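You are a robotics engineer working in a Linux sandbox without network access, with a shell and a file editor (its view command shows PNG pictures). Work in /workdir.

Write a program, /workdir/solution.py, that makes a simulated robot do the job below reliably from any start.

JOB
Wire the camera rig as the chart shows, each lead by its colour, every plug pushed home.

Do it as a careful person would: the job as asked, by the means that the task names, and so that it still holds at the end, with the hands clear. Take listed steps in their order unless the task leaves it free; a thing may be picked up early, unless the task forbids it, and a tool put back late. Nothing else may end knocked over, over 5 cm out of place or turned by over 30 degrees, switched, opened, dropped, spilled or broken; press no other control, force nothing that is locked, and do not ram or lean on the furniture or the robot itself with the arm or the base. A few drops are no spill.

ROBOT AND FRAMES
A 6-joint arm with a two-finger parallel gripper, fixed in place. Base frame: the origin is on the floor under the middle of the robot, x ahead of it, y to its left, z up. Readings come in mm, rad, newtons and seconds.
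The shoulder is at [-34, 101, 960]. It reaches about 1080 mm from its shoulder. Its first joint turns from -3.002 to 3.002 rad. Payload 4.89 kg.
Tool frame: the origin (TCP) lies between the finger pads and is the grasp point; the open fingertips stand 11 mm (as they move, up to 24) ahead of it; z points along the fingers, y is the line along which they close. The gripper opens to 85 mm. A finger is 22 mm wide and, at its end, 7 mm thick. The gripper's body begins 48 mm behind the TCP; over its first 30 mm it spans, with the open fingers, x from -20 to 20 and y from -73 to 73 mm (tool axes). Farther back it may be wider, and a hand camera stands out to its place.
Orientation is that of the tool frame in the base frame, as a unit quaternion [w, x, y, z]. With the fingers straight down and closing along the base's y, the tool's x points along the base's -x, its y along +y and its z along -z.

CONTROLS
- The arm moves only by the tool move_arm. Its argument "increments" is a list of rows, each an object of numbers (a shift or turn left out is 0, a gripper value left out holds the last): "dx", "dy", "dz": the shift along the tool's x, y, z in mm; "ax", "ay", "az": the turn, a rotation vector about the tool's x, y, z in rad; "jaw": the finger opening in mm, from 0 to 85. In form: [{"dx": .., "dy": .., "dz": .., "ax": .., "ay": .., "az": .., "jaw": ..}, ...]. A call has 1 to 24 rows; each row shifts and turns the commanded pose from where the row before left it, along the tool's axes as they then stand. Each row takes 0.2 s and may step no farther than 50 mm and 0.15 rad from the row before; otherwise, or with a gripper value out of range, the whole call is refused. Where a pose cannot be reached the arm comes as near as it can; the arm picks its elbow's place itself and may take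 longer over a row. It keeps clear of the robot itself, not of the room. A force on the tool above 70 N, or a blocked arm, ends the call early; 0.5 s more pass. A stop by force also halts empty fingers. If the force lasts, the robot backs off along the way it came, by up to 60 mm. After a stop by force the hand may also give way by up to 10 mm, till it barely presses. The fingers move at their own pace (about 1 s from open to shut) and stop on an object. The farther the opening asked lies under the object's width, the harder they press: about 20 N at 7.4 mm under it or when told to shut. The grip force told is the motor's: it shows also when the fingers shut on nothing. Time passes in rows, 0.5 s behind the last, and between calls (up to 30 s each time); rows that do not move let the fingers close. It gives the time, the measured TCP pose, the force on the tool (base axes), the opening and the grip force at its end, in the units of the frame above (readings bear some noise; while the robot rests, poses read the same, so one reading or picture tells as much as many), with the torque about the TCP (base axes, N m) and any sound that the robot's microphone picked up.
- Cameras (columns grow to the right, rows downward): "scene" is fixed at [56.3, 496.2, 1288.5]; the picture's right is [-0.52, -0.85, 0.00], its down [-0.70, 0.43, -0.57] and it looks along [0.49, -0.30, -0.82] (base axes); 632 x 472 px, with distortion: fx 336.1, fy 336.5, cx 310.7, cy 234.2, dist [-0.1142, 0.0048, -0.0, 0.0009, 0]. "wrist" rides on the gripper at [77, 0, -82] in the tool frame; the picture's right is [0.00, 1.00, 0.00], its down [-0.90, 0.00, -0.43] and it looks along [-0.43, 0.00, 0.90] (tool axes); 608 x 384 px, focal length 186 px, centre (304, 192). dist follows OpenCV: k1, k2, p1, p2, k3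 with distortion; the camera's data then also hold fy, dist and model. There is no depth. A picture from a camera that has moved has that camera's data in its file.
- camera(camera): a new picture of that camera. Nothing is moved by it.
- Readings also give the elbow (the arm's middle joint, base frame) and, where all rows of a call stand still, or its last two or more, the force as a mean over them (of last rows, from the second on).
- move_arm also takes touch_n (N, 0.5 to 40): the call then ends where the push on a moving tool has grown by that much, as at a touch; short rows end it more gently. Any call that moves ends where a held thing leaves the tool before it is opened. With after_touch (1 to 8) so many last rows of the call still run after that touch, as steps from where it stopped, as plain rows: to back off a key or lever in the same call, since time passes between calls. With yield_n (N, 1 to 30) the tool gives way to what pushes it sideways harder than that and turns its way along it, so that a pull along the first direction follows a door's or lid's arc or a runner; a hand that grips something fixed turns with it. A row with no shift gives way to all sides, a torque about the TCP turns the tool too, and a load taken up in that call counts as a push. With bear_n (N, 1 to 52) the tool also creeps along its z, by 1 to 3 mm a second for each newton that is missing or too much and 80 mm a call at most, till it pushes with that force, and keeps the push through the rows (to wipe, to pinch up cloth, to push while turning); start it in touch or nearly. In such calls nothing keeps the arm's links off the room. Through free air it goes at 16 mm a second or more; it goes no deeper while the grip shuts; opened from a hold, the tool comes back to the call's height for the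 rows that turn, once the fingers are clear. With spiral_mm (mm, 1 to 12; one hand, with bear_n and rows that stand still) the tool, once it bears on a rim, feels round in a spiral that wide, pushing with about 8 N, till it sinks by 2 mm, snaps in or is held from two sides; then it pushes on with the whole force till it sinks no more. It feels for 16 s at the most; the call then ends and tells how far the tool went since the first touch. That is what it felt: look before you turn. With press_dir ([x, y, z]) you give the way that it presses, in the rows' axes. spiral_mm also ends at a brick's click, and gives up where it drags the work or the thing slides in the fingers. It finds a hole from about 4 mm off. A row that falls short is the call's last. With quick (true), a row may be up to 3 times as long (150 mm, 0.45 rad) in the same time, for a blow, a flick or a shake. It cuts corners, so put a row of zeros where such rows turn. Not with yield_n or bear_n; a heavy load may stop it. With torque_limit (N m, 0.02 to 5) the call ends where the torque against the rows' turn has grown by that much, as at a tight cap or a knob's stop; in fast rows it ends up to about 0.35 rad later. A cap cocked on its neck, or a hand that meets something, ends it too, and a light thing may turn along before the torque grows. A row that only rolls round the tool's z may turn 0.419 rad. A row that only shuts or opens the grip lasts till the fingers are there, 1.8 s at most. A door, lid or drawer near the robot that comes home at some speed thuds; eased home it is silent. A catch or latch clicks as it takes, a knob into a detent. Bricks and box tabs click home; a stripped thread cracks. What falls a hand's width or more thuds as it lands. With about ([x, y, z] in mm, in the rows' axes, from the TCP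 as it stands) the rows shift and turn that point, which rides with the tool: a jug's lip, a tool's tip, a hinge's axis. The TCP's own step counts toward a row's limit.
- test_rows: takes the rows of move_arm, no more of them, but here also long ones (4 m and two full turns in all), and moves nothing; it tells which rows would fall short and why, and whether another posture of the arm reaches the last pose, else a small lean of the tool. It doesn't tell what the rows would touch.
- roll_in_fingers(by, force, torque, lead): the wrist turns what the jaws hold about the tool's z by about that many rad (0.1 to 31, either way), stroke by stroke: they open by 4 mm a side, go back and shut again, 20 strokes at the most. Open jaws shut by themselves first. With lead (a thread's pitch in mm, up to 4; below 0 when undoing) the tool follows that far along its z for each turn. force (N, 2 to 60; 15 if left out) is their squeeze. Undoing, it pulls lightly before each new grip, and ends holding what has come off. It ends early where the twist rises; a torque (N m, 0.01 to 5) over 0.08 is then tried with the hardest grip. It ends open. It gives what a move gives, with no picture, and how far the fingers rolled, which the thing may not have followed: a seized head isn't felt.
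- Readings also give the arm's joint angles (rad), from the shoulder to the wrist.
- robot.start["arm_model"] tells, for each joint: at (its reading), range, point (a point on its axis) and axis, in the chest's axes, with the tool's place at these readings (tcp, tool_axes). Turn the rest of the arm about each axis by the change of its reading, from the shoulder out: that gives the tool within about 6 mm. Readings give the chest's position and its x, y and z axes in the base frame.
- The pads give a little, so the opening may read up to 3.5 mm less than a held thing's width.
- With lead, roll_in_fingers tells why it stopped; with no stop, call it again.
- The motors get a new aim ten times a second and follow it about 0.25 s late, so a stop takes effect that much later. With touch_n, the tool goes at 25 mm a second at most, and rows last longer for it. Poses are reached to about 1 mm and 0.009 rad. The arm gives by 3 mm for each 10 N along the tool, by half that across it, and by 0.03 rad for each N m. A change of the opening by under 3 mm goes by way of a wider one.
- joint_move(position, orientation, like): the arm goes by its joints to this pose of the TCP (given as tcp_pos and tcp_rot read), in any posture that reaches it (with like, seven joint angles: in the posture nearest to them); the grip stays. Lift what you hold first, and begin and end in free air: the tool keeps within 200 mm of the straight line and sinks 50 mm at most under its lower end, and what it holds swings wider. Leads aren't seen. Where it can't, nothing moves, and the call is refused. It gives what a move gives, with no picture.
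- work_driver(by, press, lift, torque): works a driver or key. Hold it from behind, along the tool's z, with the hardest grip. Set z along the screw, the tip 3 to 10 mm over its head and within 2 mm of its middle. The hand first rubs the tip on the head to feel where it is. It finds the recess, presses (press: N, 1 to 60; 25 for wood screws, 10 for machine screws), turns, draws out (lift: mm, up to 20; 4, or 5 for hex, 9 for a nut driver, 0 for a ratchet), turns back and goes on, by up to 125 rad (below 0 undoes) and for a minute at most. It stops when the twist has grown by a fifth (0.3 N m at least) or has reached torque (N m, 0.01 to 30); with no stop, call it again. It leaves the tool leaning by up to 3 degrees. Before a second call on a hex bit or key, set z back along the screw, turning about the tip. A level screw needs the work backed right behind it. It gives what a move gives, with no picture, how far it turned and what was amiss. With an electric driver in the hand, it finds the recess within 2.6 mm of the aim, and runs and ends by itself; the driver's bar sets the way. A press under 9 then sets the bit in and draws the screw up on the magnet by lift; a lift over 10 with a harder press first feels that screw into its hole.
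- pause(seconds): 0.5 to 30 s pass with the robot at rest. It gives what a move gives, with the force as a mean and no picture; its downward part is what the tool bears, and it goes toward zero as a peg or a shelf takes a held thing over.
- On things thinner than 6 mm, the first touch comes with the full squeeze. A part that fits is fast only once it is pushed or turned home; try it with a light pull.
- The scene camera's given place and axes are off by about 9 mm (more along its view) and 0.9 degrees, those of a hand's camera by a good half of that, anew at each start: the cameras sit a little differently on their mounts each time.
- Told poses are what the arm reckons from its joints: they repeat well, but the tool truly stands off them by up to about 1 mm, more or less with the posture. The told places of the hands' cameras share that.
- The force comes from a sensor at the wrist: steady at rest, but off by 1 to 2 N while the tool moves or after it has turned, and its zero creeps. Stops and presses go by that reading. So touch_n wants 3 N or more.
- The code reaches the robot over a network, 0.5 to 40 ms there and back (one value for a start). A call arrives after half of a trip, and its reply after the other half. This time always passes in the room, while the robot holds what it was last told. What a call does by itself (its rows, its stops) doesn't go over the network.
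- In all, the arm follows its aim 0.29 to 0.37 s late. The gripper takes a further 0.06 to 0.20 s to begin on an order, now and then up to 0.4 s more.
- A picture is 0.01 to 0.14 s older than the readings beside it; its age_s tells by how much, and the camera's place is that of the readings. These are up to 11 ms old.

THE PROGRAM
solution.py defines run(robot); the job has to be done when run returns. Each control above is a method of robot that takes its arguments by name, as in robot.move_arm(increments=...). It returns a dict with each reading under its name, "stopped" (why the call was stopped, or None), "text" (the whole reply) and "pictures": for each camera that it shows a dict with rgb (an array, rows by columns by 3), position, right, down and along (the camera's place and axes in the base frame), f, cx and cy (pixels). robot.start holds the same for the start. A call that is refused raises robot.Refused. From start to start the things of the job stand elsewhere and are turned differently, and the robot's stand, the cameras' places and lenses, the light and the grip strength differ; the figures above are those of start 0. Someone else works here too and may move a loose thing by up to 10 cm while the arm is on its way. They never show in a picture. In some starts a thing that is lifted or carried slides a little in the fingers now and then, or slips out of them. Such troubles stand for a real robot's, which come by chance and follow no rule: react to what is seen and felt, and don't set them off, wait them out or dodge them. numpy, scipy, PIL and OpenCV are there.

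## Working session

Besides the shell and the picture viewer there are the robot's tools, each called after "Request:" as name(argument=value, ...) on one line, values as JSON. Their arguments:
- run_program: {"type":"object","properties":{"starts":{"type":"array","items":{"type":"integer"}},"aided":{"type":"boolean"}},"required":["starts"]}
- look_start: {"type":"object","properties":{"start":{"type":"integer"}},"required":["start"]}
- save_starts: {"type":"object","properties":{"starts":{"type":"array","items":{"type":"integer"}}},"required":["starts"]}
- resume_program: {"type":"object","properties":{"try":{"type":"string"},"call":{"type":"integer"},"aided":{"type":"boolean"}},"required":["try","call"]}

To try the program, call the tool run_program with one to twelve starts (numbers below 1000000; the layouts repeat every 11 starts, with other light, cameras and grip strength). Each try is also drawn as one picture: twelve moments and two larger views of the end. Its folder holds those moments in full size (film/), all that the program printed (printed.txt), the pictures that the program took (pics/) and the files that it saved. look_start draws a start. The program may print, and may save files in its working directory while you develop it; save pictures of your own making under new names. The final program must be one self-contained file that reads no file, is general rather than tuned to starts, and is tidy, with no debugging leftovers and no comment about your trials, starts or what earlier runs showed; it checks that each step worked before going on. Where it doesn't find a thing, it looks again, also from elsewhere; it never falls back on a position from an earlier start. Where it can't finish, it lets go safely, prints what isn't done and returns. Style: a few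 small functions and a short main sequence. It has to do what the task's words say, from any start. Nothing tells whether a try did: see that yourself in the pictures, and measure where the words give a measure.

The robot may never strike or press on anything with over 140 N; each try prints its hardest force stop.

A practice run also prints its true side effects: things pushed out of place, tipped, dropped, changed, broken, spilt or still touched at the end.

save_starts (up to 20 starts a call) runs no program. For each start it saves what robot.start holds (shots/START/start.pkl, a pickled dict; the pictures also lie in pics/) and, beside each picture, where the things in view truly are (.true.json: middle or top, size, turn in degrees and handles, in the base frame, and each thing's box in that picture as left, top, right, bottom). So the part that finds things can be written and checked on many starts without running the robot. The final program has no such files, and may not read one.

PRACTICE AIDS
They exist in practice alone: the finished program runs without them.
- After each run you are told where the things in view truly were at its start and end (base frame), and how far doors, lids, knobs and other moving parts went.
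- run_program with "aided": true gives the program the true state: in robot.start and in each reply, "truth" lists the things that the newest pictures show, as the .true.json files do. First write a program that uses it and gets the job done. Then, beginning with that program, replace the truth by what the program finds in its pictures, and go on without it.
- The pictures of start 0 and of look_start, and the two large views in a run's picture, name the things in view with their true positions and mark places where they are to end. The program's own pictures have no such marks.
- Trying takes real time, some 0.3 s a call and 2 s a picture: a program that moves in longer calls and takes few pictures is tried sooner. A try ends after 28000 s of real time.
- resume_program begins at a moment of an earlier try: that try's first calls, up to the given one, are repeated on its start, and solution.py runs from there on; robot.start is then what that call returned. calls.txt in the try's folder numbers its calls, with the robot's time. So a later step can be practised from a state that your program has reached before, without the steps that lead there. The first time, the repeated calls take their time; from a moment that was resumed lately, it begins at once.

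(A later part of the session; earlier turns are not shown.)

```bash
cd /workdir && cat src/d_scene.py src/e_plugs.py
```

```text
# ---------------------------------------------------------------- the table, the rig and the chart

class Scene:
    """Where the fixed things stand, and the colour cast of the light."""

    def __init__(self, rig, views):
        self.place_rig(rig)
        self.table = rig[2] - HUB_HEIGHT
        whites = self.room((SOCKETS[:, None] + [[7, 7, 0], [-7, 7, 0], [7, -7, 0], [-7, -7, 0]]).reshape(-1, 3))
        white = np.nanmedian([[sample(v.rgb[..., c], v.pixels(whites), np.nan) for v in views]
                              for c in range(3)], axis=(1, 2))
        self.gain = (160 / white).astype(np.float32)
        self.front, self.middle = self.table_edges(views)
        self.wiring, self.plugged = None, {}
        self.landings = {colour: [] for colour in HUES}

    def place_rig(self, rig):
        self.origin, self.yaw, self.axes = rig[:3], rig[3], turn(z=rig[3])
        self.sockets = self.room(SOCKETS)

    def room(self, local):
        return np.asarray(local) @ self.axes.T + self.origin

    def local(self, points):
        return (np.asarray(points) - self.origin) @ self.axes

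    def filled_sockets(self, colour):
        return [k for k in self.wiring[colour] if k in self.plugged]

    def empty_sockets(self, colour):
        return [k for k in self.wiring[colour] if k not in self.plugged]

    def table_edges(self, views):
        """The x of the table's front edge and the y of its middle."""
        def steps(xs, ys, axis):
            grid = np.stack(np.broadcast_arrays(xs[:, None], ys[None], self.table), -1)
            total = 0
            for view in views:
                top = np.log(sample(view.rgb[..., 2], view.pixels(grid), np.nan) + 20)
                top = np.moveaxis(top, axis, 0)
                total = total + np.percentile(np.nan_to_num(top[6:] - top[:-6]), (35, 65), axis=1)
            return np.maximum(total[0], -total[1])

        xs = self.origin[0] + np.arange(-230.0, -70.0)
        front = xs[3 + np.argmax(steps(xs, self.origin[1] + np.arange(-400.0, 400.0, 8), 0))]
        ys = self.origin[1] + np.arange(-90.0, 90.0)
        xs = front + np.arange(20.0, 260.0, 6)
        both = steps(xs, ys + TABLE_HALF, 1) + steps(xs, ys - TABLE_HALF, 1)
        return front, ys[3 + np.argmax(both)]

    def chart_point(self, left, up):
        """A point on the chart's face, from the middle of its foot."""
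        return np.stack(np.broadcast_arrays(self.front + CHART_FOOT + up * np.sin(CHART_LEAN), self.middle + left,
                                            self.table + up * np.cos(CHART_LEAN)), -1)

    def edge_distance(self, points):
        return np.minimum(TABLE_DEPTH / 2 - np.abs(points[..., 0] - self.front - TABLE_DEPTH / 2),
                          TABLE_HALF - np.abs(points[..., 1] - self.middle))

    def rig_distance(self, points, boxes=None):
        boxes = RIG_BOXES if boxes is None else boxes
        local = self.local(points)[..., None, :]
        outside = np.maximum(boxes[:, 0] - local, local - boxes[:, 1])
        return (np.linalg.norm(np.maximum(outside, 0), axis=-1) + np.minimum(outside.max(-1), 0)).min(-1)

    def chart_distance(self, points):
        d = points - self.chart_point(0, 0)
        face = np.maximum(d[..., 2] * np.sin(CHART_LEAN) - d[..., 0] * np.cos(CHART_LEAN), -d[..., 0])
        outside = np.stack([face, np.abs(d[..., 1]) - CHART_HALF, d[..., 2] - CHART_TOP], -1)
        return np.linalg.norm(np.maximum(outside, 0), axis=-1) + np.minimum(outside.max(-1), 0)

    def before_chart(self, view, points, margin=0.0):
        """Which of the points the chart doesn't hide."""
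        sight = points + np.linspace(0.02, 1, 20)[:, None, None] * (view.place - points)
        return self.chart_distance(sight).min(0) > margin

    def surface(self, view, pixels, above=0.0):
        """Where the rays meet the table or the rig, raised by `above`, and which box they meet (-1: none)."""
        rays = view.rays(pixels)
        rays[..., 2] = np.minimum(rays[..., 2], -1e-3)
        depth = (self.table + above - view.place[2]) / rays[..., 2]
        which = np.full(depth.shape, -1)
        start, local = self.local(view.place - above * UP), rays @ self.axes + 1e-9
        for k, box in enumerate(RIG_BOXES):
            low, high = (box[0] - start) / local, (box[1] - start) / local
            enter, leave = np.minimum(low, high).max(-1), np.maximum(low, high).min(-1)
            nearer = (enter < leave) & (enter > 0) & (enter < depth)
            depth, which = np.where(nearer, enter, depth), np.where(nearer, k, which)
        return view.place + rays * depth[..., None], which


def hue_maps(rgb):
    """Hue in degrees, colourfulness and saturation of a white-balanced picture."""
    hue, saturation, _ = cv2.split(cv2.cvtColor(cv2.GaussianBlur(rgb, (0, 0), 0.7), cv2.COLOR_RGB2HSV))
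    return hue, np.ptp(rgb, axis=2), saturation


def hue_match(hue, colour):
    low, high = HUES[colour]
    return (hue - low) % 360 < high - low


def read_chart(scene, view):
    """For each colour, the numbers of its device socket and its hub socket; None if unclear."""
    grid = scene.chart_point(np.arange(200.0, -200.0, -1)[None], np.arange(60.0, 260.0)[:, None])
    pixels = view.pixels(grid).astype(np.float32)
    hue, chroma, saturation = hue_maps(cv2.remap(view.rgb * scene.gain, pixels, None, cv2.INTER_LINEAR))
    lines = {}
    for colour in HUES:
        mask = (hue_match(hue, colour) & (saturation > 0.24) & (chroma > 20)).astype(np.uint8)
        depth = cv2.GaussianBlur(mask * chroma, (0, 0), 3)
        peaks = np.argwhere((depth == cv2.dilate(depth, np.ones((21, 21)))) & (depth > 0.45 * depth.max()))
        pairs = [(a, b) for a in peaks for b in peaks if b[0] - a[0] > 90]
        if not pairs:
            return None
        lines[colour] = max(pairs, key=lambda pair: min(depth[tuple(end)] for end in pair))
    ends = np.array(list(lines.values()))
    if np.ptp(ends[..., 0], axis=0).max() > 20 or np.diff(np.sort(ends[..., 1], 0), axis=0).min() < 25:
        return None
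    ranks = ends[..., 1].argsort(0).argsort(0)
    return {colour: (int(6 + device), int(hub)) for colour, (hub, device) in zip(lines, ranks)}


# ---------------------------------------------------------------- seeing plugs

BODY_CORNERS = np.array([[x * (13 - a), y * (7 - b), z * (7 - c)] for x in (-1, 1) for y in (-1, 1)
                         for z in (-1, 1) for a, b, c in 0.9 * (1 - np.eye(3))])


class Plug:
    """A plug as seen: the middle of its body, its heading, how far the pin dips, its roll."""

    def __init__(self, colour, state, misfit=0.0):
        self.colour, self.state, self.misfit = colour, np.array(state, float), misfit
        self.place, self.heading = self.state[:3], wrap(self.state[3])
        self.dip, self.roll = self.state[4], wrap(4 * self.state[5]) / 4
        self.axes = turn(z=self.heading) @ turn(y=self.dip) @ turn(x=self.roll)

    def points(self, local):
        return np.asarray(local, float) @ self.axes.T + self.place

    def __repr__(self):  # DEV
        return "%s %s m%.3f" % (self.colour, np.r_[self.place, np.degrees([self.heading, self.dip, self.roll])].round(1), self.misfit)  # DEV


def colour_maps(scene, view):
    """For each colour, how much of each pixel it covers (0 to 1)."""
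    if not hasattr(view, "covers"):
        rgb = view.rgb * scene.gain
        hue, chroma, saturation = hue_maps(rgb)
        grid = np.stack(np.meshgrid(*(np.arange(0.0, n, 2) for n in hue.shape[::-1])), -1)
        housing = np.isin(scene.surface(view, grid)[1], (3, 4)).astype(np.uint8)
        housing = cv2.dilate(cv2.resize(housing, hue.shape[::-1]), np.ones((5, 5))) > 0
        soft_hue, _, soft_saturation = hue_maps(cv2.GaussianBlur(rgb, (0, 0), 1.0))
        view.covers, view.dark = {}, cv2.GaussianBlur(rgb.max(2), (0, 0), 0.7) < 42
        for colour in HUES:
            match = hue_match(hue, colour) & (chroma > 6)
            if colour == "blue":
                match &= ~housing | (soft_hue + 30 * soft_saturation > 232.5)
            amount = cv2.GaussianBlur(np.where(match, chroma, 0), (0, 0), 0.5)
            strong = amount * (saturation > (0.45 if colour in ("red", "orange", "yellow") else 0.24))
            level = cv2.dilate(strong, cv2.getStructuringElement(cv2.MORPH_ELLIPSE, (5, 5)))
            view.covers[colour] = np.clip(amount / np.maximum(level, 16), 0, 1) * (level > 13)
    return view.covers


def hull_depth(corners, pixels):
    """How far, in pixels, each pixel lies inside the convex hull of the corners."""
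    hull = corners[cv2.convexHull(corners.astype(np.float32), returnPoints=False)[:, 0]]
    sides = np.roll(hull, -1, 0) - hull
    inward = np.column_stack([-sides[:, 1], sides[:, 0]]) / (np.linalg.norm(sides, axis=1, keepdims=True) + 1e-9)
    return (pixels @ inward.T - (hull * inward).sum(1)).min(1)


def rod_depth(view, ends, radii, pixels):
    """The same for a round, tapering rod."""
    a, b = view.pixels(ends)
    part = np.clip((pixels - a) @ (b - a) / ((b - a) @ (b - a) + 1e-9), 0, 1)
    radius = (radii[0] + part * (radii[1] - radii[0])) * view.f / ((ends[0] - view.place) @ view.axes[:, 2])
    return radius - np.linalg.norm(pixels - a - part[:, None] * (b - a), axis=1)


class Patch:
    """The pixels round a plug in one picture."""

    def __init__(self, scene, view, colour, place, radius=32):
        covers = colour_maps(scene, view)
        self.view, self.scale = view, view.f / max((place - view.place) @ view.axes[:, 2], 40)
        u, v = view.pixels(place)
        reach = radius * self.scale * np.hypot(1, np.linalg.norm([u, v] - view.middle) / view.f)
        rows, columns = np.indices(view.dark.shape)
        hidden = view.dark | (sum(covers[c] for c in HUES if c != colour) > 0.4)
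        use = (np.hypot(columns - u, rows - v) < reach) & (~hidden | (covers[colour] > 0.5))
        self.pixels = np.column_stack([columns[use], rows[use]]).astype(float)
        self.cover = np.clip(covers[colour][use] * 1.25 - 0.125, 0, 1)

    def misses(self, plug, blur):
        """The plug's outline, softened by `blur` mm, against the colour seen."""
        view, soft = self.view, max(0.35, blur * self.scale)
        depth = np.maximum(hull_depth(view.pixels(plug.points(BODY_CORNERS)), self.pixels),
                           rod_depth(view, plug.points([[-13, 0, 0], [-22, 0, 0]]), (3.8, 2.7), self.pixels))
        misses = 0.5 + 0.5 * np.tanh(depth / soft / 2) - self.cover
        pin = rod_depth(view, plug.points([[15, 0, 0], [22, 0, 0]]), (PIN_SPAN[plug.colour],) * 2, self.pixels)
        in_front = (view.place - plug.points([13, 0, 0])) @ plug.axes[:, 0] > 0
        return misses * (1 - in_front * np.clip(pin + 0.5, 0, 1) * (misses > 0)) / self.scale


def fit_plug(patches, guess, slack, blurs=(1.5, 0.2)):
    """Fit a plug to the patches; `slack` is how far it may be off: ahead, aside, up, heading, dip, roll."""
    free = np.flatnonzero(slack)
    slack = np.asarray(slack, float)[free]

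    def plug_at(x):
        change = np.zeros(6)
        change[free] = x * slack
        change[:3] = turn(z=guess.heading) @ change[:3]
        return Plug(guess.colour, guess.state + change)

    def misses(x, blur):
        return np.concatenate([patch.misses(plug_at(x), blur) for patch in patches] + [x])

    x = np.zeros(len(free))
    for blur in blurs:
        x = least_squares(lambda y: misses(y - 1, blur), x + 1, diff_step=0.004, max_nfev=14, ftol=1e-3).x - 1
    plug = plug_at(x)
    plug.misfit = np.sum(misses(x, blurs[-1]) ** 2) / len(patches) / 400
    return plug


def filled(scene, view, plug):
    """The share of a plug's body that shows its colour."""
    inner = np.array([[x, y, 0] for x in (-9, -4.5, 0, 4.5, 9) for y in (-4, 0, 4)])
    return np.mean(sample(colour_maps(scene, view)[plug.colour], view.pixels(plug.points(inner))) > 0.5)


def standing(scene, colour, socket):
    return Plug(colour, [*scene.sockets[socket] + 13 * UP, scene.yaw, np.pi / 2, 0])


def thick_places(scene, view, colour):
    """Where a colour shows on the table in a patch as thick as a plug, the thickest first."""
    mask = (colour_maps(scene, view)[colour] > 0.5).astype(np.uint8)
    thickness = cv2.GaussianBlur(cv2.distanceTransform(mask, cv2.DIST_L2, 5), (0, 0), 1.0)
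    peaks = np.argwhere((thickness == cv2.dilate(thickness, np.ones((5, 5)))) & (thickness > 1.4))
    peaks = peaks[np.argsort(-thickness[tuple(peaks.T)])]
    pixels = peaks[:, ::-1].astype(float)
    places, boxes = scene.surface(view, pixels, 7.0)
    radii = thickness[tuple(peaks.T)] * ((places - view.place) @ view.axes[:, 2]) / view.f
    good = (radii > 4.2) & (radii < 18) & (boxes < 1) & (scene.edge_distance(places) > -5)
    for socket in scene.filled_sockets(colour):
        good &= rod_depth(view, scene.sockets[socket] + [0 * UP, 35 * UP], (10, 10), pixels) < 0
    return places[good & scene.before_chart(view, places)]


def spot_plugs(scene, views, colour):
    """The loose plugs of a colour in pictures from above, taken as lying flat."""
    sights = [(view, place) for view in views for place in thick_places(scene, view, colour)]
    plugs = []
    for view, place in sorted(sights, key=lambda s: (s[1] - s[0].place) @ s[0].axes[:, 2] // 40
                              + np.linalg.norm(s[1] - s[0].place) // 40):
        if any(np.linalg.norm(place - plug.place) < 13 for plug in plugs):
            continue
        patches = [Patch(scene, view, colour, place)]
        turned = [Plug(colour, [*place, heading, 0, 0]) for heading in np.arange(12) * np.pi / 6]
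        turned.sort(key=lambda plug: np.sum(patches[0].misses(plug, 1.0) ** 2))
        fits = [fit_plug(patches, plug, [6, 6, 0, 0.5, 0, 0]) for plug in turned[:3]]
        plug = min(fits, key=lambda plug: plug.misfit)
        if filled(scene, view, plug) > 0.6 and all(np.linalg.norm(plug.place - p.place) > 11 for p in plugs):
            plugs.append(plug)
    return plugs


def lead_masks(scene, view):
    """For each colour, the pixels of the table that differ from its plain top by that hue."""
    grid = np.stack(np.meshgrid(*(np.arange(0.0, n, 2) for n in view.rgb.shape[1::-1])), -1)
    points, boxes = scene.surface(view, grid, 3.0)
    table = (boxes < 0) & (scene.edge_distance(points) > 10) & (np.abs(points - view.place)[..., 1] < 290)
    table[table] = scene.before_chart(view, points[table], 16)
    table = (cv2.resize(table.astype(np.uint8), view.rgb.shape[1::-1]) > 0) & (view.rgb.max(2) > 35)
    rgb = view.rgb / np.median(view.rgb[table], 0) * 160 if table.any() else view.rgb
    hue, chroma, _ = hue_maps(cv2.GaussianBlur(rgb, (0, 0), 0.6))
    strong = table & (chroma > np.maximum(13, 0.5 * cv2.dilate(chroma, np.ones((5, 5)))))
    masks = {}
    for colour in HUES:
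        _, labels, stats, _ = cv2.connectedComponentsWithStats((strong & hue_match(hue, colour)).astype(np.uint8))
        masks[colour] = ((labels > 0) & (stats[labels, cv2.CC_STAT_AREA] > 14)).astype(np.uint8)
    return masks


def cuts(view, masks):
    """For each colour, how many times the other leads cut across it in a picture."""
    def tone(mask, blur):
        weight = cv2.GaussianBlur(mask.astype(np.float32), (0, 0), blur)[..., None]
        return cv2.GaussianBlur(rgb * mask[..., None], (0, 0), blur) / (weight + 1e-6)

    rgb = cv2.GaussianBlur(view.rgb, (0, 0), 0.5)
    rgb -= 0.5 * rgb.mean(2, keepdims=True)
    near = [cv2.dilate(mask, np.ones((7, 7))) > 0 for mask in masks.values()]
    gaps = [np.where(zone, np.linalg.norm(rgb - tone(mask, 5), axis=2), 1e3) for zone, mask in zip(near, masks.values())]
    nearest = np.argmin([1.25 * np.linalg.norm(rgb - tone(sum(near) == 0, 8), axis=2), *gaps], 0)
    counts = {}
    for k, colour in enumerate(masks, 1):
        _, pieces, stats, _ = cv2.connectedComponentsWithStats(np.uint8(nearest == k))
        own = (pieces > 0) & (stats[pieces, cv2.CC_STAT_AREA] > 12)
        bridges = cv2.dilate(np.uint8(nearest > 0), np.ones((3, 3))) & cv2.dilate(np.uint8(own), np.ones((13, 13)))
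        counts[colour] = len(set(pieces[own])) - len(set(cv2.connectedComponents(bridges)[1][own]))
    return counts


class Leads:
    """The leads as seen from above: points on each, its loose plugs, and how often other leads lie across it."""

    def __init__(self, scene, views):
        self.scene, self.views = scene, views
        self.points, self.plugs, self.covered = {}, {}, {}
        masks = [lead_masks(scene, view) for view in views]
        counts = [cuts(view, mask) for view, mask in zip(views, masks)]
        for colour in HUES:
            self.points[colour] = np.vstack([view.on_level(np.argwhere(mask[colour])[:, ::-1], scene.table + 3)
                                             for view, mask in zip(views, masks)])
            self.plugs[colour] = spot_plugs(scene, views, colour) if scene.empty_sockets(colour) else []
            fullest = np.argsort([mask[colour].sum() for mask in masks])[-2:]
            self.covered[colour] = min(counts[k][colour] for k in fullest)

    def space(self, colour, plug=None):
        """A function that tells the free space at places, once that lead, or only that plug of it, is gone."""
        def staying(points, other):
            points = np.reshape(points, (-1, 3))
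            if other == colour and plug:
                x, y, _ = ((points - plug.place) @ turn(z=plug.heading)).T
                return points[(np.abs(x + 25) > 55) | (np.abs(y) > 13 + np.clip(-0.3 * (x + 20), 0, None)), :2]
            return points[:0 if other == colour else None, :2]

        outline = [[x, y, 0] for x in (-12, 0, 12) for y in (-7, 7)] + [[25, 0, 0]]
        cables = cKDTree(np.vstack([SHOULDER[:2], *(staying(self.points[c], c) for c in HUES)]))
        plugs = cKDTree(np.vstack([SHOULDER[:2], *(staying([p.points(outline) for p in self.plugs[c]], c) for c in HUES)]))
        scene = self.scene
        return lambda places: np.min([cables.query(places[..., :2])[0], 0.7 * plugs.query(places[..., :2])[0] - 5,
                                      scene.edge_distance(places) - 10, scene.rig_distance(places) - 15,
                                      scene.chart_distance(places) - 15], 0)


def crowding(scene, views, plug, along, heights):
    """How much of the room for the fingers beside a plug is taken, at those heights from its middle."""
    spots = np.array([[x, side * y, z] for x in np.arange(*along, 1.5) for side in (-1, 1)
                      for y in np.arange(11.5, 20, 1.5) for z in heights])
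    spots = plug.place + spots @ turn(z=plug.heading).T
    taken = [np.min([sample(colour_maps(scene, view)[colour], view.pixels(spots)) for view in views], 0)
             for colour in HUES]
    return np.mean(np.max(taken, 0) > 0.6)


def blade_on_edge(hold, views):
    """Whether the held plug's blade stands across the line of the jaws, by where its edges show."""
    def edges(view, y):
        spots = [[x, side * (y + out), 0] for x in (16, 17.5, 19, 20.5) for side in (-1, 1) for out in (-1.1, 1.1)]
        shades = np.log(sample(view.rgb.mean(2), hold.view.pixels(hold.seen.points(spots))) + 12).reshape(4, 2, 2)
        return np.abs(np.diff(shades, axis=2).mean(0)).min()

    print("   blade", *("%.2f/%.2f" % (edges(view, 2.3), edges(view, 6.1)) for view in views))  # DEV
    return sum(edges(view, 2.3) - edges(view, 6.1) for view in views) > 0
```

```bash
cd /workdir && cat src/f_plan.py
```

```text
# ---------------------------------------------------------------- reach and clearance

def arm_links(pose):
    """The wrist's and the forearm's joints at a pose, or None where the arm can't take it."""
    axes = tool_axes(pose)
    wrist = pose[:3] - 242.1 * axes[:, 2]
    x, y, z = wrist - SHOULDER
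    if np.hypot(x, y) < 290:
        return None
    pan = np.arctan2(y, x) - np.arcsin(134 / np.hypot(x, y))
    tip, swing, spin = Rotation.from_matrix(turn(z=pose[3] - pan) @ turn(y=pose[4])).as_euler("YXZ")
    link = 100 * (np.cos(tip) * flat(pan) - np.sin(tip) * UP)
    out, up = (wrist - link - SHOULDER) @ flat(pan), z - link[2]
    if not 260 < np.hypot(out, up) < 800 or abs(spin) > 2.96 or abs(pose[3] - pan - spin) > 2 or abs(swing) > 1.25:
        return None
    bend = np.arccos((out ** 2 + up ** 2 - 425 ** 2 - 392 ** 2) / (2 * 425 * 392))
    lift = np.arctan2(out, up) - np.arctan2(392 * np.sin(bend), 425 + 392 * np.cos(bend))
    if not -1.0 < lift + bend - tip < 4.6:
        return None
    elbow = SHOULDER + 425 * (np.sin(lift) * flat(pan) + np.cos(lift) * UP)
    forearm = wrist - link - 127 * flat(pan + np.pi / 2)
    return np.array([wrist - link, forearm, 0.75 * forearm + 0.25 * elbow, (forearm + elbow) / 2])


def hand_balls(opening):
    """Balls (x, y, z, radius) in the tool frame that fill the hand; the first twelve are the fingers."""
    half = opening / 2
    fingers = [[x, side * (half + 3.5), z, 4] for x in (-7.5, 7.5) for side in (-1, 1) for z in (20, 5, -10)]
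    links = [[0, side * y, z, r] for side in (-1, 1)
             for y, z, r in ((half + 14, -26, 16), (half / 2 + 34, -48, 17), (46, -72, 22))]
    body = [[0, 0, -64, 24], [0, 0, -100, 40], [0, 0, -140, 42], [0, 0, -190, 46], [0, 0, -242, 64]]
    fittings = [[86, 0, -92, 28], [55, 0, -112, 22], [-41, 0, -93, 18]]
    return np.array(fingers + links + body + fittings, float)


def clearance(scene, pose, opening, cables=0.0):
    """The least gap between the robot and the fixed things; below zero where the pose won't do.

    Plugs in their sockets count as fixed, with `cables` mm of their cables, which arch towards the other row.
    """
    links, balls = arm_links(pose), hand_balls(opening)
    places, radii = balls[:, :3] @ tool_axes(pose).T + pose[:3], balls[:, 3]
    if links is not None:
        places, radii = np.vstack([places, links]), np.concatenate([radii, [64, 60, 48, 48]])
    posts = [[SOCKETS[k] - [8 + cables * (k > 5), 8, 0], SOCKETS[k] + [8 + cables * (k < 6), 8, 38 + cables]]
             for k in scene.plugged]
    gaps = np.minimum(scene.rig_distance(places, np.array([*RIG_BOXES, *posts])),
                      np.minimum(scene.chart_distance(places), scene.front + TABLE_DEPTH - places[:, 0]) - 10)
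    gaps[12:] = np.minimum(gaps[12:], places[12:, 2] - scene.table)
    return min((gaps - radii).min(), -1 if links is None else np.inf)


def with_yaws(pose):
    """The same pose with each winding of the wrist."""
    return [np.array([*pose[:3], wrap(pose[3]) + k * 2 * np.pi, pose[4]]) for k in (0, -1, 1)]


def best_winding(scene, pose, opening, cables=0.0):
    """The pose, wound so that the wrist can take it, and its clearance."""
    return max(((p, clearance(scene, p, opening, cables)) for p in with_yaws(pose)), key=lambda pair: pair[1])


def raised(pose, by):
    return np.asarray(pose, float) + [0, 0, by, 0, 0]


def least_gap(scene, way, opening):
    return min(clearance(scene, pose, opening, 35) for pose in between(way, 35))


def route(scene, start, goal, opening, height):
    """Poses that lead up from the start, across at least that high over the table, and down to the goal."""
    ways = []
    for extra in (0, 50, 110):
        z = max(start[2], goal[2], scene.table + height) + extra
        first, last = raised(start, z - start[2]), raised(goal, z - goal[2])
        upright = [np.array([*first[:4], 0]), np.array([*last[:4], 0])]
        nearer = [p - [70, 0, 0, 0, 0] for p in upright]
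        front = [np.array([min(p[0], scene.origin[0] + 40), *p[1:]]) for p in upright]
        home = np.array([scene.origin[0], (first[1] + last[1]) / 2, z, (first[3] + last[3]) / 2, 0])
        ways += [[first, *via, last] for via in ([], upright[:1], upright[1:], upright, nearer, [home], front)]
    enough = min(10, *(clearance(scene, pose, opening, 35) for pose in ways[0])) - 0.5
    gaps = []
    for way in ways:
        gaps.append(least_gap(scene, way, opening))
        if gaps[-1] > max(enough, 0):
            break
    return [*ways[np.argmax(gaps)], goal]


def travel(arm, scene, goal, opening, height):
    """Take the empty hand to a pose, over the rig's cables where it has to cross them."""
    goal = best_winding(scene, np.array(goal, float), opening)[0]
    if scene.rig_distance(np.linspace(arm.place, goal[:3], 20) * [1, 1, 0] + scene.table * UP).min() < 40:
        height = max(height, 185)
    arm.move(*route(scene, arm.pose, goal, opening, height), jaw=opening, rest=1)


def carry(arm, scene, lift, *poses, **options):
    """Lift what is held, and go through the poses: straight, or else round what is in the way."""
    way = [raised(arm.pose, lift)]
    for pose in poses:
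        way += [pose] if least_gap(scene, [way[-1], pose], AJAR) > 0 else route(scene, way[-1], pose, AJAR, 0)
    arm.move(*way, **options)


class Hold:
    """How a plug sits in the fingers."""

    def __init__(self, plug, place, axes, view=None):
        self.colour, self.seen, self.view = plug.colour, plug, view
        self.place, pin = axes.T @ (plug.place - place) * [1, 0, 1], axes.T @ plug.axes[:, 0] * [1, 0, 1]
        self.reversed = pin[0] < 0
        self.lean = np.arctan2(pin[2], abs(pin[0])) * (-1 if self.reversed else 1)
        self.tip = self.place + (13 + PIN_LENGTH[plug.colour]) * pin / np.linalg.norm(pin)
        self.on_edge = self.home = None

    def lying(self, place, heading):
        """The tool pose at which the plug lies level there."""
        pose = np.array([0, 0, 0, heading + (0 if self.reversed else np.pi), self.lean])
        pose[:3] = place - tool_axes(pose) @ self.place
        return pose

    def upright(self, tip, yaw):
        """The tool pose at which the plug points down with its tip there."""
        pose = np.array([0, 0, 0, yaw, self.lean - np.pi / 2])
        pose[:3] = tip - tool_axes(pose) @ self.tip
        return pose


def grip_pose(plug, lean, reverse=False, under=4.5):
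    """The tool pose with the finger ends behind the body's front and that far under its middle."""
    angle = lean + plug.dip
    ahead = 9 - FINGER_REACH * np.sin(angle) - FINGER_HALF * np.cos(angle) if lean else -1.0
    place = plug.place + ahead * flat(plug.heading)
    place[2] += FINGER_REACH * np.cos(lean) + FINGER_HALF * np.sin(lean) - under
    return np.array([*place, plug.heading + (0 if reverse else np.pi), lean])


def entry_yaw(scene, hold, socket, on_edge, wish=0.0, twist=0.0):
    """The best yaw of the hand for pushing the held plug into a socket, and the clearance there."""
    turns = np.arange(-6, 7) * np.pi / 8
    if hold.colour in BLADED:
        turns = twist + np.array([-np.pi / 2, np.pi / 2] if on_edge else [0.0])
    home = scene.sockets[socket] - (PIN_LENGTH[hold.colour] - 4) * UP

    def gaps(yaw):
        return [clearance(scene, hold.upright(home, yaw), AJAR, cables) for cables in (0, 35)]

    def merit(yaw):
        hard, soft = gaps(yaw)
        return 5 * min(hard, 5) + min(soft, 5) - 4 * abs(yaw - wish)

    yaw = max(scene.yaw + turns, key=merit)
    return yaw, gaps(yaw)[0]


def tilt_for(scene, plug):
    """A lean of the hand at which it can grip the plug and also push it into its next socket, or None."""
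    socket = scene.empty_sockets(plug.colour)[0]
    for lean in (1.05, 0.92, 0.8):
        pose, gap = best_winding(scene, grip_pose(plug, lean), AJAR, 25)
        if gap > 6 and clearance(scene, raised(pose, 70), AJAR) > 0:
            hold = Hold(plug, pose[:3], tool_axes(pose))
            if all(entry_yaw(scene, hold, socket, on_edge)[1] > 1 for on_edge in {True, plug.colour not in BLADED}):
                return lean
    return None


def table_spots(scene):
    xs, ys = np.arange(40.0, 350, 12), np.arange(-500.0, 501, 12)
    return np.array([[scene.front + x, scene.middle + y, scene.table + 7] for x in xs for y in ys])


def resting_places(scene, leads, plug):
    """The plug as it could be laid on free parts of the table, the best first; headings count on from its own."""
    space, spots = leads.space(plug.colour, plug), table_spots(scene)
    spots = spots[space(spots) > 10]
    choices = []
    for change in np.arange(-9, 10) * 0.3:
        way = flat(plug.heading + change)
        merit = np.min([space(spots + 12 * way) + 4, space(spots - 5 * way), space(spots - 25 * way) + 4,
                        np.full(len(spots), 30)], 0)
        merit -= 0.05 * np.linalg.norm(spots - plug.place, axis=1) + 4 * abs(change)
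        for socket in scene.filled_sockets(plug.colour):
            tail = spots - 45 * way - scene.sockets[socket]
            length = np.linalg.norm(tail[:, :2], axis=1)
            merit -= np.clip(length - 255, 0, None) + 20 * np.clip(-0.2 - tail @ way / length, 0, None)
        choices += [(merit[k], spots[k], change) for k in np.argsort(-merit)[:150]]
    choices.sort(key=lambda choice: -choice[0])
    return (Plug(plug.colour, [*place, plug.heading + change, 0, 0]) for _, place, change in choices)


def plan_shift(scene, leads, plug):
    """How to take a plug from above and where to lay it: reversed or not, the plug laid, the yaw and the lean."""
    for reverse in (False, True):
        pose, gap = best_winding(scene, grip_pose(plug, 0, reverse), AJAR, 20)
        for laid in resting_places(scene, leads, plug) if gap > 1 else ():
            change = laid.state[3] - plug.heading
            above = np.array([*laid.place + 20 * UP, pose[3] + change, 0])
            if (abs(change) > 0.8 or not reverse) and clearance(scene, above, AJAR, 35) > 8:
                lean = tilt_for(scene, laid)
                leaning = (np.array([*grip_pose(laid, tilt)[:3], above[3], tilt]) for tilt in np.linspace(0, lean or 0, 5))
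                if lean and (reverse or all(clearance(scene, tilted, AJAR, 25) > 6 for tilted in leaning)):
                    return reverse, laid, above[3], lean
    return None


def landing_place(scene, leads, colour):
    """Where a lead's second plug can lie while the first goes into its device: a merit and the place."""
    def over(value, limit):
        return np.clip(value - limit, 0, None)

    spots = table_spots(scene)
    local, away = scene.local(spots), spots - scene.sockets[scene.wiring[colour][0]]
    merit = np.minimum(leads.space(colour)(spots), 50)
    merit -= over(np.abs(np.linalg.norm(away[:, :2], axis=1) - 285), 25) + over(290, np.abs(local[:, 1]))
    merit -= over(120, scene.chart_distance(spots + 70 * UP)) + over(np.hypot(spots[:, 0], spots[:, 1]), 900)
    merit -= 0.15 * np.abs(local[:, 0] - 60) + 2 * over(45, scene.edge_distance(spots))
    for earlier in scene.landings[colour]:
        merit -= 0.4 * over(100, np.linalg.norm(spots - earlier, axis=1))
    return merit.max(), spots[merit.argmax()]


def aloft(scene, place, height, yaw, lean):
    """A pose that high over the table and within reach, for a cable to hang down over a place."""
    outward = np.arctan2(place[1], place[0])
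    for nearer in (*sorted(range(-100, 200, 20), key=abs), 0):
        for part in (0, 0.3, 0.6, 1):
            turned = yaw + part * (outward - yaw)
            pose = np.array([*place + (scene.table + height - place[2]) * UP, turned, lean])
            pose[:3] -= nearer * flat(outward) + 52 * flat(turned) * bool(lean)
            if arm_links(pose) is not None:
                return pose
    return pose


def cable_places(scene, leads, colour):
    """Places where a lead's cable could be taken from above, with its heading there, the best first."""
    view = leads.views[len(leads.views) // 2]
    seen = {}
    for other in HUES:
        points, boxes = scene.surface(view, np.argwhere(colour_maps(scene, view)[other] > 0.6)[:, ::-1].astype(float), 3)
        on_rig = (boxes >= 0) & ((other != "blue") | (boxes < 3)) & scene.before_chart(view, points)
        seen[other] = np.vstack([leads.points[other], points[on_rig]])
    own, others = seen.pop(colour), np.vstack(list(seen.values()))
    plugs = np.vstack([SHOULDER, *(thick_places(scene, view, colour) for view in leads.views)])
    choices = []
    for place in own[::max(1, len(own) // 250)]:
        near = own[np.linalg.norm(own - place, axis=1) < 13]
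        spread, axes = np.linalg.eigh(np.cov(near[:, :2].T, ddof=0))
        if spread[0] < 5 and spread[1] > 30:
            place, heading = near.mean(0), np.arctan2(axes[1, 1], axes[0, 1])
            mine, theirs = (np.abs((points - place) @ turn(z=heading)) for points in (own, others))
            taken = np.sum((mine[:, 0] < 15) & (np.abs(mine[:, 1] - 14) < 8)) + np.sum((theirs[:, :2] < [15, 22]).all(1))
            from_plug = np.linalg.norm(plugs - place, axis=1).min()
            choices.append((taken + 0.05 * min(abs(from_plug - 55), 120) + 0.1 * (place[2] - scene.table), place, heading))
    return [(place, heading) for _, place, heading in sorted(choices, key=lambda choice: choice[0])]


def free_stretch(scene, leads, colour):
    """The two ends of the freest stretch of the table, 170 mm long."""
    spots = table_spots(scene)
    space = leads.space(colour)
    spots = spots[(space(spots) > 25) & (spots[:, 0] < 820)]
    lines = np.array([np.linspace(spots + 170 * flat(angle), spots, 4) for angle in np.arange(-3, 4) * np.pi / 6])
    lines = lines.transpose(0, 2, 1, 3).reshape(-1, 4, 3)
    return lines[np.argmax(np.minimum(space(lines), 70) @ [1, 0.3, 0.3, 1] + space(lines).min(1))][[0, -1]]
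```

```bash
cd /workdir && cat src/g_do.py src/dev.py
```

```text
# ---------------------------------------------------------------- looking

def side_views(arm, rig):
    """Pictures of both halves of the table and of the rig between them."""
    side, views = 1 if arm.place[1] > rig[1] else -1, []
    for y, lean in ((300, 0.15), (300, -0.35), (0, 0.0), (-300, -0.35), (-300, 0.15)):
        arm.move([rig[0] + 75, rig[1] + side * y, rig[2] + 186, 0, lean], jaw=WIDE, rest=1)
        views.append(arm.look())
    return views


def set_up(arm):
    """The scene with the wiring that the chart shows, or None."""
    rig, views = find_rig(arm)
    if rig is None:
        return None
    scene = Scene(rig, views + side_views(arm, rig))
    for back, up, lean in ((270, 290, -0.85), (240, 340, -0.7), (300, 250, -1.0), (220, 400, -0.5)):
        travel(arm, scene, [*scene.chart_point(0, 0) + [-back, 0, up], 0, lean], WIDE, 200)
        scene.wiring = read_chart(scene, arm.look())
        if scene.wiring:
            return scene
    return None


def survey(arm, scene):
    """Look over the table; follow the rig if it has moved, and forget any plug that has left its socket."""
    side = 300 if arm.place[1] > scene.origin[1] else -300
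    travel(arm, scene, [*scene.origin + [75, side, 186], 0, 0.15], AJAR, 150)
    views = side_views(arm, scene.origin)
    rig = guess_rig(views[2]) if len(scene.plugged) < 5 else None
    if rig is not None and np.linalg.norm(rig[:2] - scene.origin[:2]) + 150 * abs(rig[3] - scene.yaw) > 15:
        print("   rig moved", rig)  # DEV
        rig = find_rig(arm)[0]
        if rig is not None:
            scene.place_rig(rig)
    for socket, hold in list(scene.plugged.items()):
        hidden = sum(filled(scene, views[2], standing(scene, colour, socket)) for colour in HUES) > 0.4
        if not hidden and max(filled(scene, view, standing(scene, hold.colour, socket)) for view in views) < 0.5:
            print("   not standing", hold.colour, socket)  # DEV
            del scene.plugged[socket]
    return Leads(scene, views)


def close_views(arm, scene, place, heading):
    """Pictures from close by on both sides of something that lies along a heading."""
    outward, views = np.arctan2(place[1], place[0]), []
    stances = [(up, yaw, 0) for up in (55, 95) for yaw in (heading + np.pi, heading, outward)]
    stances += [(up, outward + off, lean) for up in (95, 150, 230) for lean in (0, -0.45) for off in (0, 0.7, -0.7)]
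    for aside in (60, -60):
        poses = []
        for up, yaw, lean in stances:
            pose = np.array([*place + aside * flat(heading + np.pi / 2), yaw, lean])
            pose[:3] -= tool_axes(pose) @ [50, 0, up]
            poses.append(best_winding(scene, pose, AJAR, 40))
        pose, gap = max(poses, key=lambda pair: min(pair[1], 12))
        if gap < 2:
            raise Mishap("no room to look")
        travel(arm, scene, pose, AJAR, 62)
        views.append(arm.look())
    return views


def inspect(arm, scene, plug):
    """A close look at a plug: the plug (None if it isn't there) and the pictures."""
    views = close_views(arm, scene, plug.place, plug.heading)
    patches = [Patch(scene, view, plug.colour, plug.place, 36) for view in views]
    guesses = [Plug(plug.colour, plug.state + [0, 0, 0, about, 0, 0]) for about in (0, np.pi)]
    plug = min((fit_plug(patches, guess, [8, 8, 8, 0.5, 0.3, 0.3]) for guess in guesses), key=lambda p: p.misfit)
    print("   seen", plug, '%.2f' % min(filled(scene, view, plug) for view in views))  # DEV
    if min(filled(scene, view, plug) for view in views) < 0.6:
        return None, views
    if abs(plug.dip) < 0.07 and abs(plug.roll) < 0.15 and abs(plug.place[2] - scene.table - 7) < 1.8:
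        level = Plug(plug.colour, [*plug.place[:2], scene.table + 7, plug.heading, 0, 0])
        plug = fit_plug(patches, level, [3, 3, 0, 0.2, 0, 0])
    return plug, views


# ---------------------------------------------------------------- taking plugs

def let_go(arm, opening=AJAR):
    arm.jaw(opening)
    back = arm.pose.copy()
    back[:3] += 25 * (UP - arm.axes[:, 2])
    arm.move(back, raised(back, 30), step=20)


def wound(arm, pose):
    """The pose, with the wrist wound as it is now."""
    return np.array([*pose[:3], arm.pose[3] + wrap(pose[3] - arm.pose[3]), pose[4]])


def look_again(arm, scene, plug, slack):
    """The plug as the hand's camera shows it now, or None if it has gone; and the picture."""
    view = arm.look()
    patches = [Patch(scene, view, plug.colour, plug.place, 38)]
    guesses = [Plug(plug.colour, [*plug.points([ahead, 0, 0]), *plug.state[3:]]) for ahead in (0, -13, 10)]
    again = min((fit_plug(patches, guess, slack) for guess in guesses), key=lambda p: p.misfit)
    shift = (again.place - plug.place) @ plug.axes
    print("   again", shift, "%.2f" % filled(scene, view, again))  # DEV
    return again if filled(scene, view, again) > 0.6 and np.all(np.abs(shift[:2]) < [24, 9]) else None, view


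def close_on(arm, scene, plug, lean, reverse, under):
    """Lower the fingers round a plug and shut them, anew if it has slid along; how it sits in them, or None."""
    for least, most in ((-3, 7), (-5, 8), (-7, 10)):
        pose = wound(arm, grip_pose(plug, lean, reverse, under))
        if not arm.move(pose, step=5, touch_n=7):
            arm.move(raised(arm.pose, 0.7))
        if arm.place[2] > pose[2] + under - 1.2:
            break
        arm.jaw(0.0)
        height, roll = max(plug.place[2], scene.table + arm.width / 2), np.pi / 4 if arm.width > 17 else plug.roll
        gripped = Plug(plug.colour, [*plug.place[:2], height, plug.heading, plug.dip, roll])
        seen, view = look_again(arm, scene, gripped, [3, 3, 0, 0.3, 0, 0])
        if seen is None or arm.width > 21:
            break
        if arm.width > 12.5 and least - 3 * (not lean) < (seen.place - plug.place) @ plug.axes[:, 0] < most:
            return Hold(seen, arm.place, arm.axes, view)
        arm.jaw(AJAR + 2)
        plug = Plug(plug.colour, [*seen.place[:2], *plug.state[2:]])
    print("   no grip", (arm.pose - pose).round(2), arm.width)  # DEV
    return let_go(arm, AJAR + 4)


def pick(arm, scene, plug, lean, reverse, under):
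    """Grip a plug where it lies; how it sits in the fingers, or None."""
    travel(arm, scene, raised(grip_pose(plug, lean, reverse, under), 30), AJAR, 80)
    plug = look_again(arm, scene, plug, [6, 6, 0, 0.4, 0, 0])[0]
    if plug is None:
        return None
    arm.move(raised(wound(arm, grip_pose(plug, lean, reverse, under)), 16), step=15)
    return close_on(arm, scene, plug, lean, reverse, under)


def put_down(arm, scene, hold, pose):
    """Bring the held plug down on the table at a pose, pin first so that its cable trails behind."""
    behind = raised(pose, 30)
    behind[:3] += 30 * flat(pose[3]) * (-1 if hold.reversed else 1)
    arm.move(*route(scene, arm.pose, behind, AJAR, 60), raised(pose, 10), step=25)
    arm.move(raised(pose, -1), step=4, touch_n=5)


def tilt_hand(arm, scene, hold, heading, lean):
    """Lean the hand over a plug just put down, the loosened fingers keeping it in line, and grip it again."""
    place = arm.place + arm.axes @ hold.place - 2 * flat(heading)
    plug = Plug(hold.colour, [*place[:2], scene.table + 7, heading, 0, 0])
    arm.jaw(arm.width + 3.5)
    tilts = np.linspace(max(arm.pose[4], 0.05), lean, 8)
    if arm.move(*(wound(arm, grip_pose(plug, tilt, under=3)) for tilt in tilts), step=25, touch_n=12):
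        return close_on(arm, scene, plug, lean, False, 4.5)
    return let_go(arm, AJAR + 9)


def grasp(arm, scene, leads, plug):
    """Get a plug into the leaning hand, straight away or by way of a free place; how it sits there, or None."""
    def depth(along, tolerated):
        high, low = (crowding(scene, views, plug, along, heights) for heights in ((1, 5), (-5,)))
        print("   crowd %.2f %.2f" % (high, low))  # DEV
        return high < tolerated and np.clip(plug.place[2] - scene.table - (4.8 if low > 0.02 else 2.5), 2.2, 6)

    plug, views = inspect(arm, scene, plug)
    if plug is None:
        return None
    lean = abs(plug.dip) < 0.15 and abs(plug.roll) < 0.25 and tilt_for(scene, plug)
    under = lean and depth((-22, 11), 0.02)
    print("   lean", under and lean)  # DEV
    hold = under and pick(arm, scene, plug, lean, False, under)
    if hold:
        return hold
    under = depth((-12, 11), 0.15)
    plan = under and plan_shift(scene, leads, plug)
    print("   shift", plan and (plan[0], plan[1].place[:2].round().tolist(), round(np.degrees(plan[1].heading)), plan[3]))  # DEV
    hold = plan and pick(arm, scene, plug, 0, plan[0], under)
    if not hold:
        return None
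    reverse, laid, yaw, lean = plan
    pose = hold.lying(laid.place, laid.heading)
    put_down(arm, scene, hold, np.array([*pose[:3], yaw, pose[4]]))
    return let_go(arm, AJAR + 9) if reverse else tilt_hand(arm, scene, hold, laid.heading, lean)


def give_back(arm, scene, leads, hold):
    """Lay a plug that won't go in on the table again."""
    side = 1 if scene.local(arm.place)[1] > 0 else -1
    near = Plug(hold.colour, [*scene.room([60, side * 300, 7 - HUB_HEIGHT]), side * np.pi / 2, 0, 0])
    poses = (best_winding(scene, hold.lying(laid.place, laid.heading), AJAR, 25) for laid in resting_places(scene, leads, near))
    arm.move(raised(arm.pose, max(0, scene.table + 200 - arm.place[2])))
    put_down(arm, scene, hold, next((pose for pose, gap in poses if gap > 6), hold.lying(near.place, near.heading)))
    let_go(arm, AJAR + 9)


# ---------------------------------------------------------------- plugging in

def hanging_way(scene, leads, colour, start, goal, lean):
    """Poses that lift a whole lead off the table and carry it, clear of the rig, to over a place."""
    middle = np.median(np.vstack([leads.points[colour], start]), 0)
    here, there = scene.local(np.array([middle, goal]))[:, 1]
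    stops = [((start + middle) / 2, 300), (middle, 470 if abs(here) > 230 else 590)]
    stops += [(scene.room([0, y, 0]), 590) for y in np.sign(there) * np.array([-220, 0, 220]) if (y - here) * there > 0]
    return [aloft(scene, place, height, np.arctan2(place[1], place[0]) / 2, lean) for place, height in stops]


def lay_out(arm, scene, leads, hold, spot, yaw):
    """Lift the whole lead and lay its other plug at a spot, on the way to its device; a picture from aloft."""
    away = (spot - scene.sockets[scene.wiring[hold.colour][0]]) * [1, 1, 0]
    away /= np.linalg.norm(away)
    lean = max(hold.lean - np.pi / 2, -0.55)
    over = aloft(scene, spot + 15 * away, 470, yaw, lean)
    carry(arm, scene, 70, *hanging_way(scene, leads, hold.colour, arm.place, spot, lean), over, step=28, rest=8)
    view = arm.look()
    arm.move(raised(over, -50), aloft(scene, spot - 60 * away, 345, yaw, lean), step=16)
    return view


def bring_over(arm, scene, hold, socket, yaw):
    """Lift a lead's second plug and let the slack down between the devices and the hub; a picture from aloft."""
    ends, lean = list(scene.wiring[hold.colour]), max(hold.lean - np.pi / 2, -0.55)
    halfway, gap = (arm.place + scene.sockets[ends].mean(0)) / 2, scene.room([70, SOCKETS[ends, 1].mean(), 0])
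    carry(arm, scene, 80, aloft(scene, halfway, 260, yaw, lean), aloft(scene, gap, 330, yaw, lean), step=25, rest=1)
    return arm.look()


def socket_shift(scene, view, socket):
    """How far a socket's square shows from where it was taken to be; nothing if it is hidden."""
    local, pixels = matched_corners(view, [*scene.origin, scene.yaw], 9)
    own = np.linalg.norm(local - SOCKETS[socket], axis=1) < 20
    print("   square", own.any())  # DEV
    return (view.on_level(pixels[own], scene.sockets[socket][2]) - scene.room(local[own])).mean(0) if own.any() else 0


def plug_in(arm, scene, hold, socket, yaw):
    """Push the held plug into a socket till it snaps home; False, with the plug still held, if it won't."""
    way = SOCKETS[socket] + [[20 * (socket < 6), 0, 70], [0, 0, 32]]
    arm.move(*(hold.upright(tip, yaw) for tip in scene.room(way)), step=20, rest=1)
    pose = hold.upright(scene.sockets[socket] + socket_shift(scene, arm.look(), socket), yaw)
    arm.move(raised(pose, 14), step=15)
    arm.move(raised(pose, 2), step=4, touch_n=6)
    for regrips in range(3):
        arm.feel_in()
        sank = -arm.reply.get("the tool went since the first touch", [0, 0, 0])[2]
        print("   in %d yaw %.2f" % (socket, yaw - scene.yaw), arm.reply.get("heard"), "depth %.1f sank %.1f" % (pose[2] - arm.place[2], sank), (arm.place - pose[:3])[:2], arm.width)  # DEV
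        if "snap" in str(arm.reply.get("heard")):
            arm.look()  # DEV
            return True
        if regrips == 2 or min(sank, pose[2] - arm.place[2]) < 4 - 2 * regrips:
            break
        arm.jaw(arm.width + 3.5)
        arm.move(raised(arm.pose, 4), step=4)
        arm.jaw(0.0)
        if arm.width < 12.5:
            raise Mishap("the plug has left the fingers")
        hold.tip += 4 * -arm.axes[2]
    arm.move(raised(pose, 12), raised(pose, 65), step=12)
    return False


def connect(arm, scene, leads, hold):
    """Take the held plug to its socket, the device's first, push it home and let go; or else keep hold of it."""
    socket = scene.empty_sockets(hold.colour)[0]
    if scene.filled_sockets(hold.colour):
        wish = np.sign(scene.local(arm.place)[1]) * (1.9 if socket > 5 else 0.15)
        view = bring_over(arm, scene, hold, socket, np.clip(wish, -1.5, 1.5))
    else:
        spot = landing_place(scene, leads, hold.colour)[1]
        scene.landings[hold.colour].append(spot)
        print("   land", spot.round(), scene.local(spot).round())  # DEV
        wish = np.sign(scene.local(spot)[1]) * 1.9
        view = lay_out(arm, scene, leads, hold, spot, np.clip(wish, -1.5, 1.5))
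    if hold.on_edge is None:
        hold.on_edge = hold.colour in BLADED and blade_on_edge(hold, [hold.view, view])
    for on_edge in (hold.on_edge, not hold.on_edge, hold.on_edge):
        yaw, gap = entry_yaw(scene, hold, socket, on_edge, wish, np.pi / 4 * (arm.width > 17))
        if arm.width > 10 and gap > -4 and plug_in(arm, scene, hold, socket, yaw):
            scene.plugged[socket], hold.home, hold.on_edge = hold, arm.pose, on_edge
            let_go(arm, max(AJAR, arm.width + 6))
            arm.look()  # DEV
            return


def deliver(arm, scene, leads, hold):
    """Connect the held plug; whatever stays in the fingers is laid back on the table."""
    try:
        connect(arm, scene, leads, hold)
    finally:
        if 1.5 < arm.width < 21:
            give_back(arm, scene, leads, hold)


# ---------------------------------------------------------------- leads that offer no plug to grip

def unplug(arm, scene, socket):
    """Pull a plug out of its socket again; how it sits in the fingers, or None."""
    hold = scene.plugged[socket]
    back = raised(hold.home, 25)
    back[:3] -= 25 * tool_axes(back)[:, 2]
    travel(arm, scene, raised(back, 30), AJAR + 6, 185)
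    if arm.move(back, raised(hold.home, 1), step=6, touch_n=8):
        arm.jaw(0.0)
        if 12.5 < arm.width < 21:
            arm.move(raised(hold.home, 25), step=5)
            return scene.plugged.pop(socket)
    let_go(arm)
    return None


def take_cable(arm, scene, colour, place, heading):
    """Grip a cable from above near a place; True if it is in the fingers."""
    views = close_views(arm, scene, place, heading)
    spots = place + np.array([[0, y, z] for y in np.arange(-25, 25.1) for z in np.arange(-3, 70.0)]) @ turn(z=heading).T
    cover = np.mean([np.min([sample(colour_maps(scene, view)[colour], view.pixels(spots + x * flat(heading)))
                             for view in views], 0) for x in (-4, 0, 4)], 0)
    if cover.max() < 0.6:
        return False
    best = spots[np.argmax(np.minimum(cover, 0.9) - 0.002 * np.linalg.norm(spots - place, axis=1))]
    core = np.average(spots, axis=0, weights=cover ** 2 * (np.linalg.norm(spots - best, axis=1) < 6))
    poses = [best_winding(scene, np.array([*core + 24 * UP, heading + about, 0]), AJAR) for about in (0, np.pi)]
    pose, gap = max(poses, key=lambda pair: pair[1])
    print("   cable", place, core, gap)  # DEV
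    if gap <= -1:
        return False
    travel(arm, scene, raised(pose, 25), AJAR - 3, 80)
    if not arm.move(raised(pose, -8), step=5, touch_n=5):
        arm.move(raised(arm.pose, 0.7))
    arm.jaw(0.0)
    print("   cable width", arm.width, arm.place - pose[:3])  # DEV
    if not 1.5 < arm.width < 16:
        let_go(arm)
        return False
    return True


def spread_out(arm, scene, leads, colour, setbacks):
    """Take a lead by its cable and lay it out on a free stretch of the table."""
    for place, heading in cable_places(scene, leads, colour):
        poses = [np.array([*place + 26 * UP, heading + about, 0]) for about in (0, np.pi)]
        if not setbacks.at(colour, place) and max(best_winding(scene, pose, AJAR)[1] for pose in poses) > 1:
            setbacks.add(colour, place)
            if take_cable(arm, scene, colour, place, heading):
                first, last = free_stretch(scene, leads, colour)
                way = hanging_way(scene, leads, colour, place, first, -0.4)
                way += [aloft(scene, first, height, 0, -0.4) for height in (430, 230)]
                carry(arm, scene, 70, *way, aloft(scene, last, 45, 0, 0), step=22)
                let_go(arm, AJAR + 9)
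            return


def start_over(arm, scene, leads, colour, setbacks):
    """Lift a lead as a whole, by its plug in the rig or by its cable, to lay it elsewhere."""
    print("   start over", colour)  # DEV
    setbacks.restarts[colour] += 1
    for socket in scene.filled_sockets(colour):
        hold = unplug(arm, scene, socket)
        if hold:
            return deliver(arm, scene, leads, hold)
    return spread_out(arm, scene, leads, colour, setbacks)


# ---------------------------------------------------------------- the job

class Setbacks:
    """Where things have been tried already, and how often each lead has been started over."""

    def __init__(self):
        self.places, self.restarts = [], dict.fromkeys(HUES, 0)

    def add(self, colour, place):
        self.places.append((colour, place))

    def at(self, colour, place):
        return sum(c == colour and np.linalg.norm(p - place) < 12 for c, p in self.places)


def choose(scene, leads, setbacks):
    """The colour to go on with and its best plug, or None for a plug if the lead has to be started over."""
    def lead_merit(colour):
        if scene.filled_sockets(colour):
            return 70
        near_rig = np.abs(scene.local(np.vstack([leads.points[colour], SHOULDER]))[:, 1]).mean()
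        return (min(landing_place(scene, leads, colour)[0], 40) / 2 - 12 * min(leads.covered[colour], 3) ** 1.6
                - 0.05 * near_rig + 15 * (colour in BLADED))

    def plug_merit(plug):
        free = leads.space(plug.colour, plug)(plug.points([[x, y, 0] for x in (-12, 0, 8) for y in (-9, 9)])).min()
        doubtful = sum(filled(scene, view, plug) > 0.6 for view in leads.views) < 2
        return (2 * np.clip(free, -3, 10) + 5 * bool(tilt_for(scene, plug))
                - 45 * setbacks.at(plug.colour, plug.place) - 20 * doubtful)

    choices = []
    for colour in filter(scene.empty_sockets, HUES):
        merit = lead_merit(colour)
        choices += [(merit + plug_merit(plug), colour, plug) for plug in leads.plugs[colour]]
        choices.append((merit - 24 - 15 * setbacks.restarts[colour], colour, None))
    print("  ", " ".join("%s%.0f" % (c[0], m) for m, c, p in choices if p))  # DEV
    return max(choices, key=lambda choice: choice[0])[1:]


def next_step(arm, scene, leads, setbacks):
    """Put one more plug in, or else change something so that it may work the next time."""
    colour, plug = choose(scene, leads, setbacks)
    if plug is None:
        start_over(arm, scene, leads, colour, setbacks)
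    else:
        setbacks.add(colour, plug.place)
        hold = grasp(arm, scene, leads, plug)
        if hold:
            deliver(arm, scene, leads, hold)


def draw_back(arm):
    """After a mishap, open the fingers and raise the hand as far as it goes freely."""
    arm.jaw(AJAR + 9)
    with suppress(Mishap):
        arm.move(raised(arm.pose, 60), step=15, touch_n=15)


def run(robot):
    np.set_printoptions(suppress=True, precision=1, linewidth=200)  # DEV
    arm, scene, setbacks = Arm(robot), None, Setbacks()
    for step in range(70):
        try:
            scene = scene or set_up(arm)
            if scene:
                leads = survey(arm, scene)
                print("[%d] %.0fs" % (len(REC.log), arm.reply["clock"]), sorted(scene.plugged))  # DEV
                if len(scene.plugged) == len(SOCKETS):
                    print("All six leads are connected.")
                    return
                next_step(arm, scene, leads, setbacks)
            elif step > 1:
                break
        except (Mishap, robot.Refused) as mishap:
            print("   mishap", str(mishap)[:60])  # DEV
            draw_back(arm)
    missing = filter(scene.empty_sockets, HUES) if scene else ["the rig or its chart wasn't found"]
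    print("Not done: " + ", ".join(missing))


_run = run
def run(robot):
    import pickle, sys, io, builtins, traceback
    def slim(r): return dict(r, pictures={c: {k: v for k, v in p.items() if k != "rgb"} for c, p in r.get("pictures", {}).items()})
    class Rec:
        def __init__(s):
            s.start = robot.start; s.Refused = robot.Refused; s.log = [("start", {}, slim(robot.start))]
        def __getattr__(s, name):
            def call(**kw):
                r = getattr(robot, name)(**kw)
                s.log.append((name, kw, slim(r)))
                if r.get("stopped") and "it sank" not in r["stopped"]: print("   [%d] STOP %s" % (len(s.log) - 1, r["stopped"][:110]))
                if r.get("heard") and r.get("heard") != "snap": print("   [%d] HEARD %s" % (len(s.log) - 1, r["heard"]))
                if "short" in r.get("text", ""): print("   [%d] SHORT %s" % (len(s.log) - 1, [l[:150] for l in r["text"].split("\n") if "short" in l]))
                return r
            return call
    global REC, print
    REC = Rec()
    out = open("log.txt", "w")
    print = lambda *a: (builtins.print(*a, file=out, flush=True), builtins.print(*a) if str(a[0])[:3] in ("Not", "All") else None)
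    try:
        _run(REC)
    except Exception:
        print(traceback.format_exc()); raise
    finally:
        pickle.dump(REC.log, open("rec.pkl", "wb"))
```

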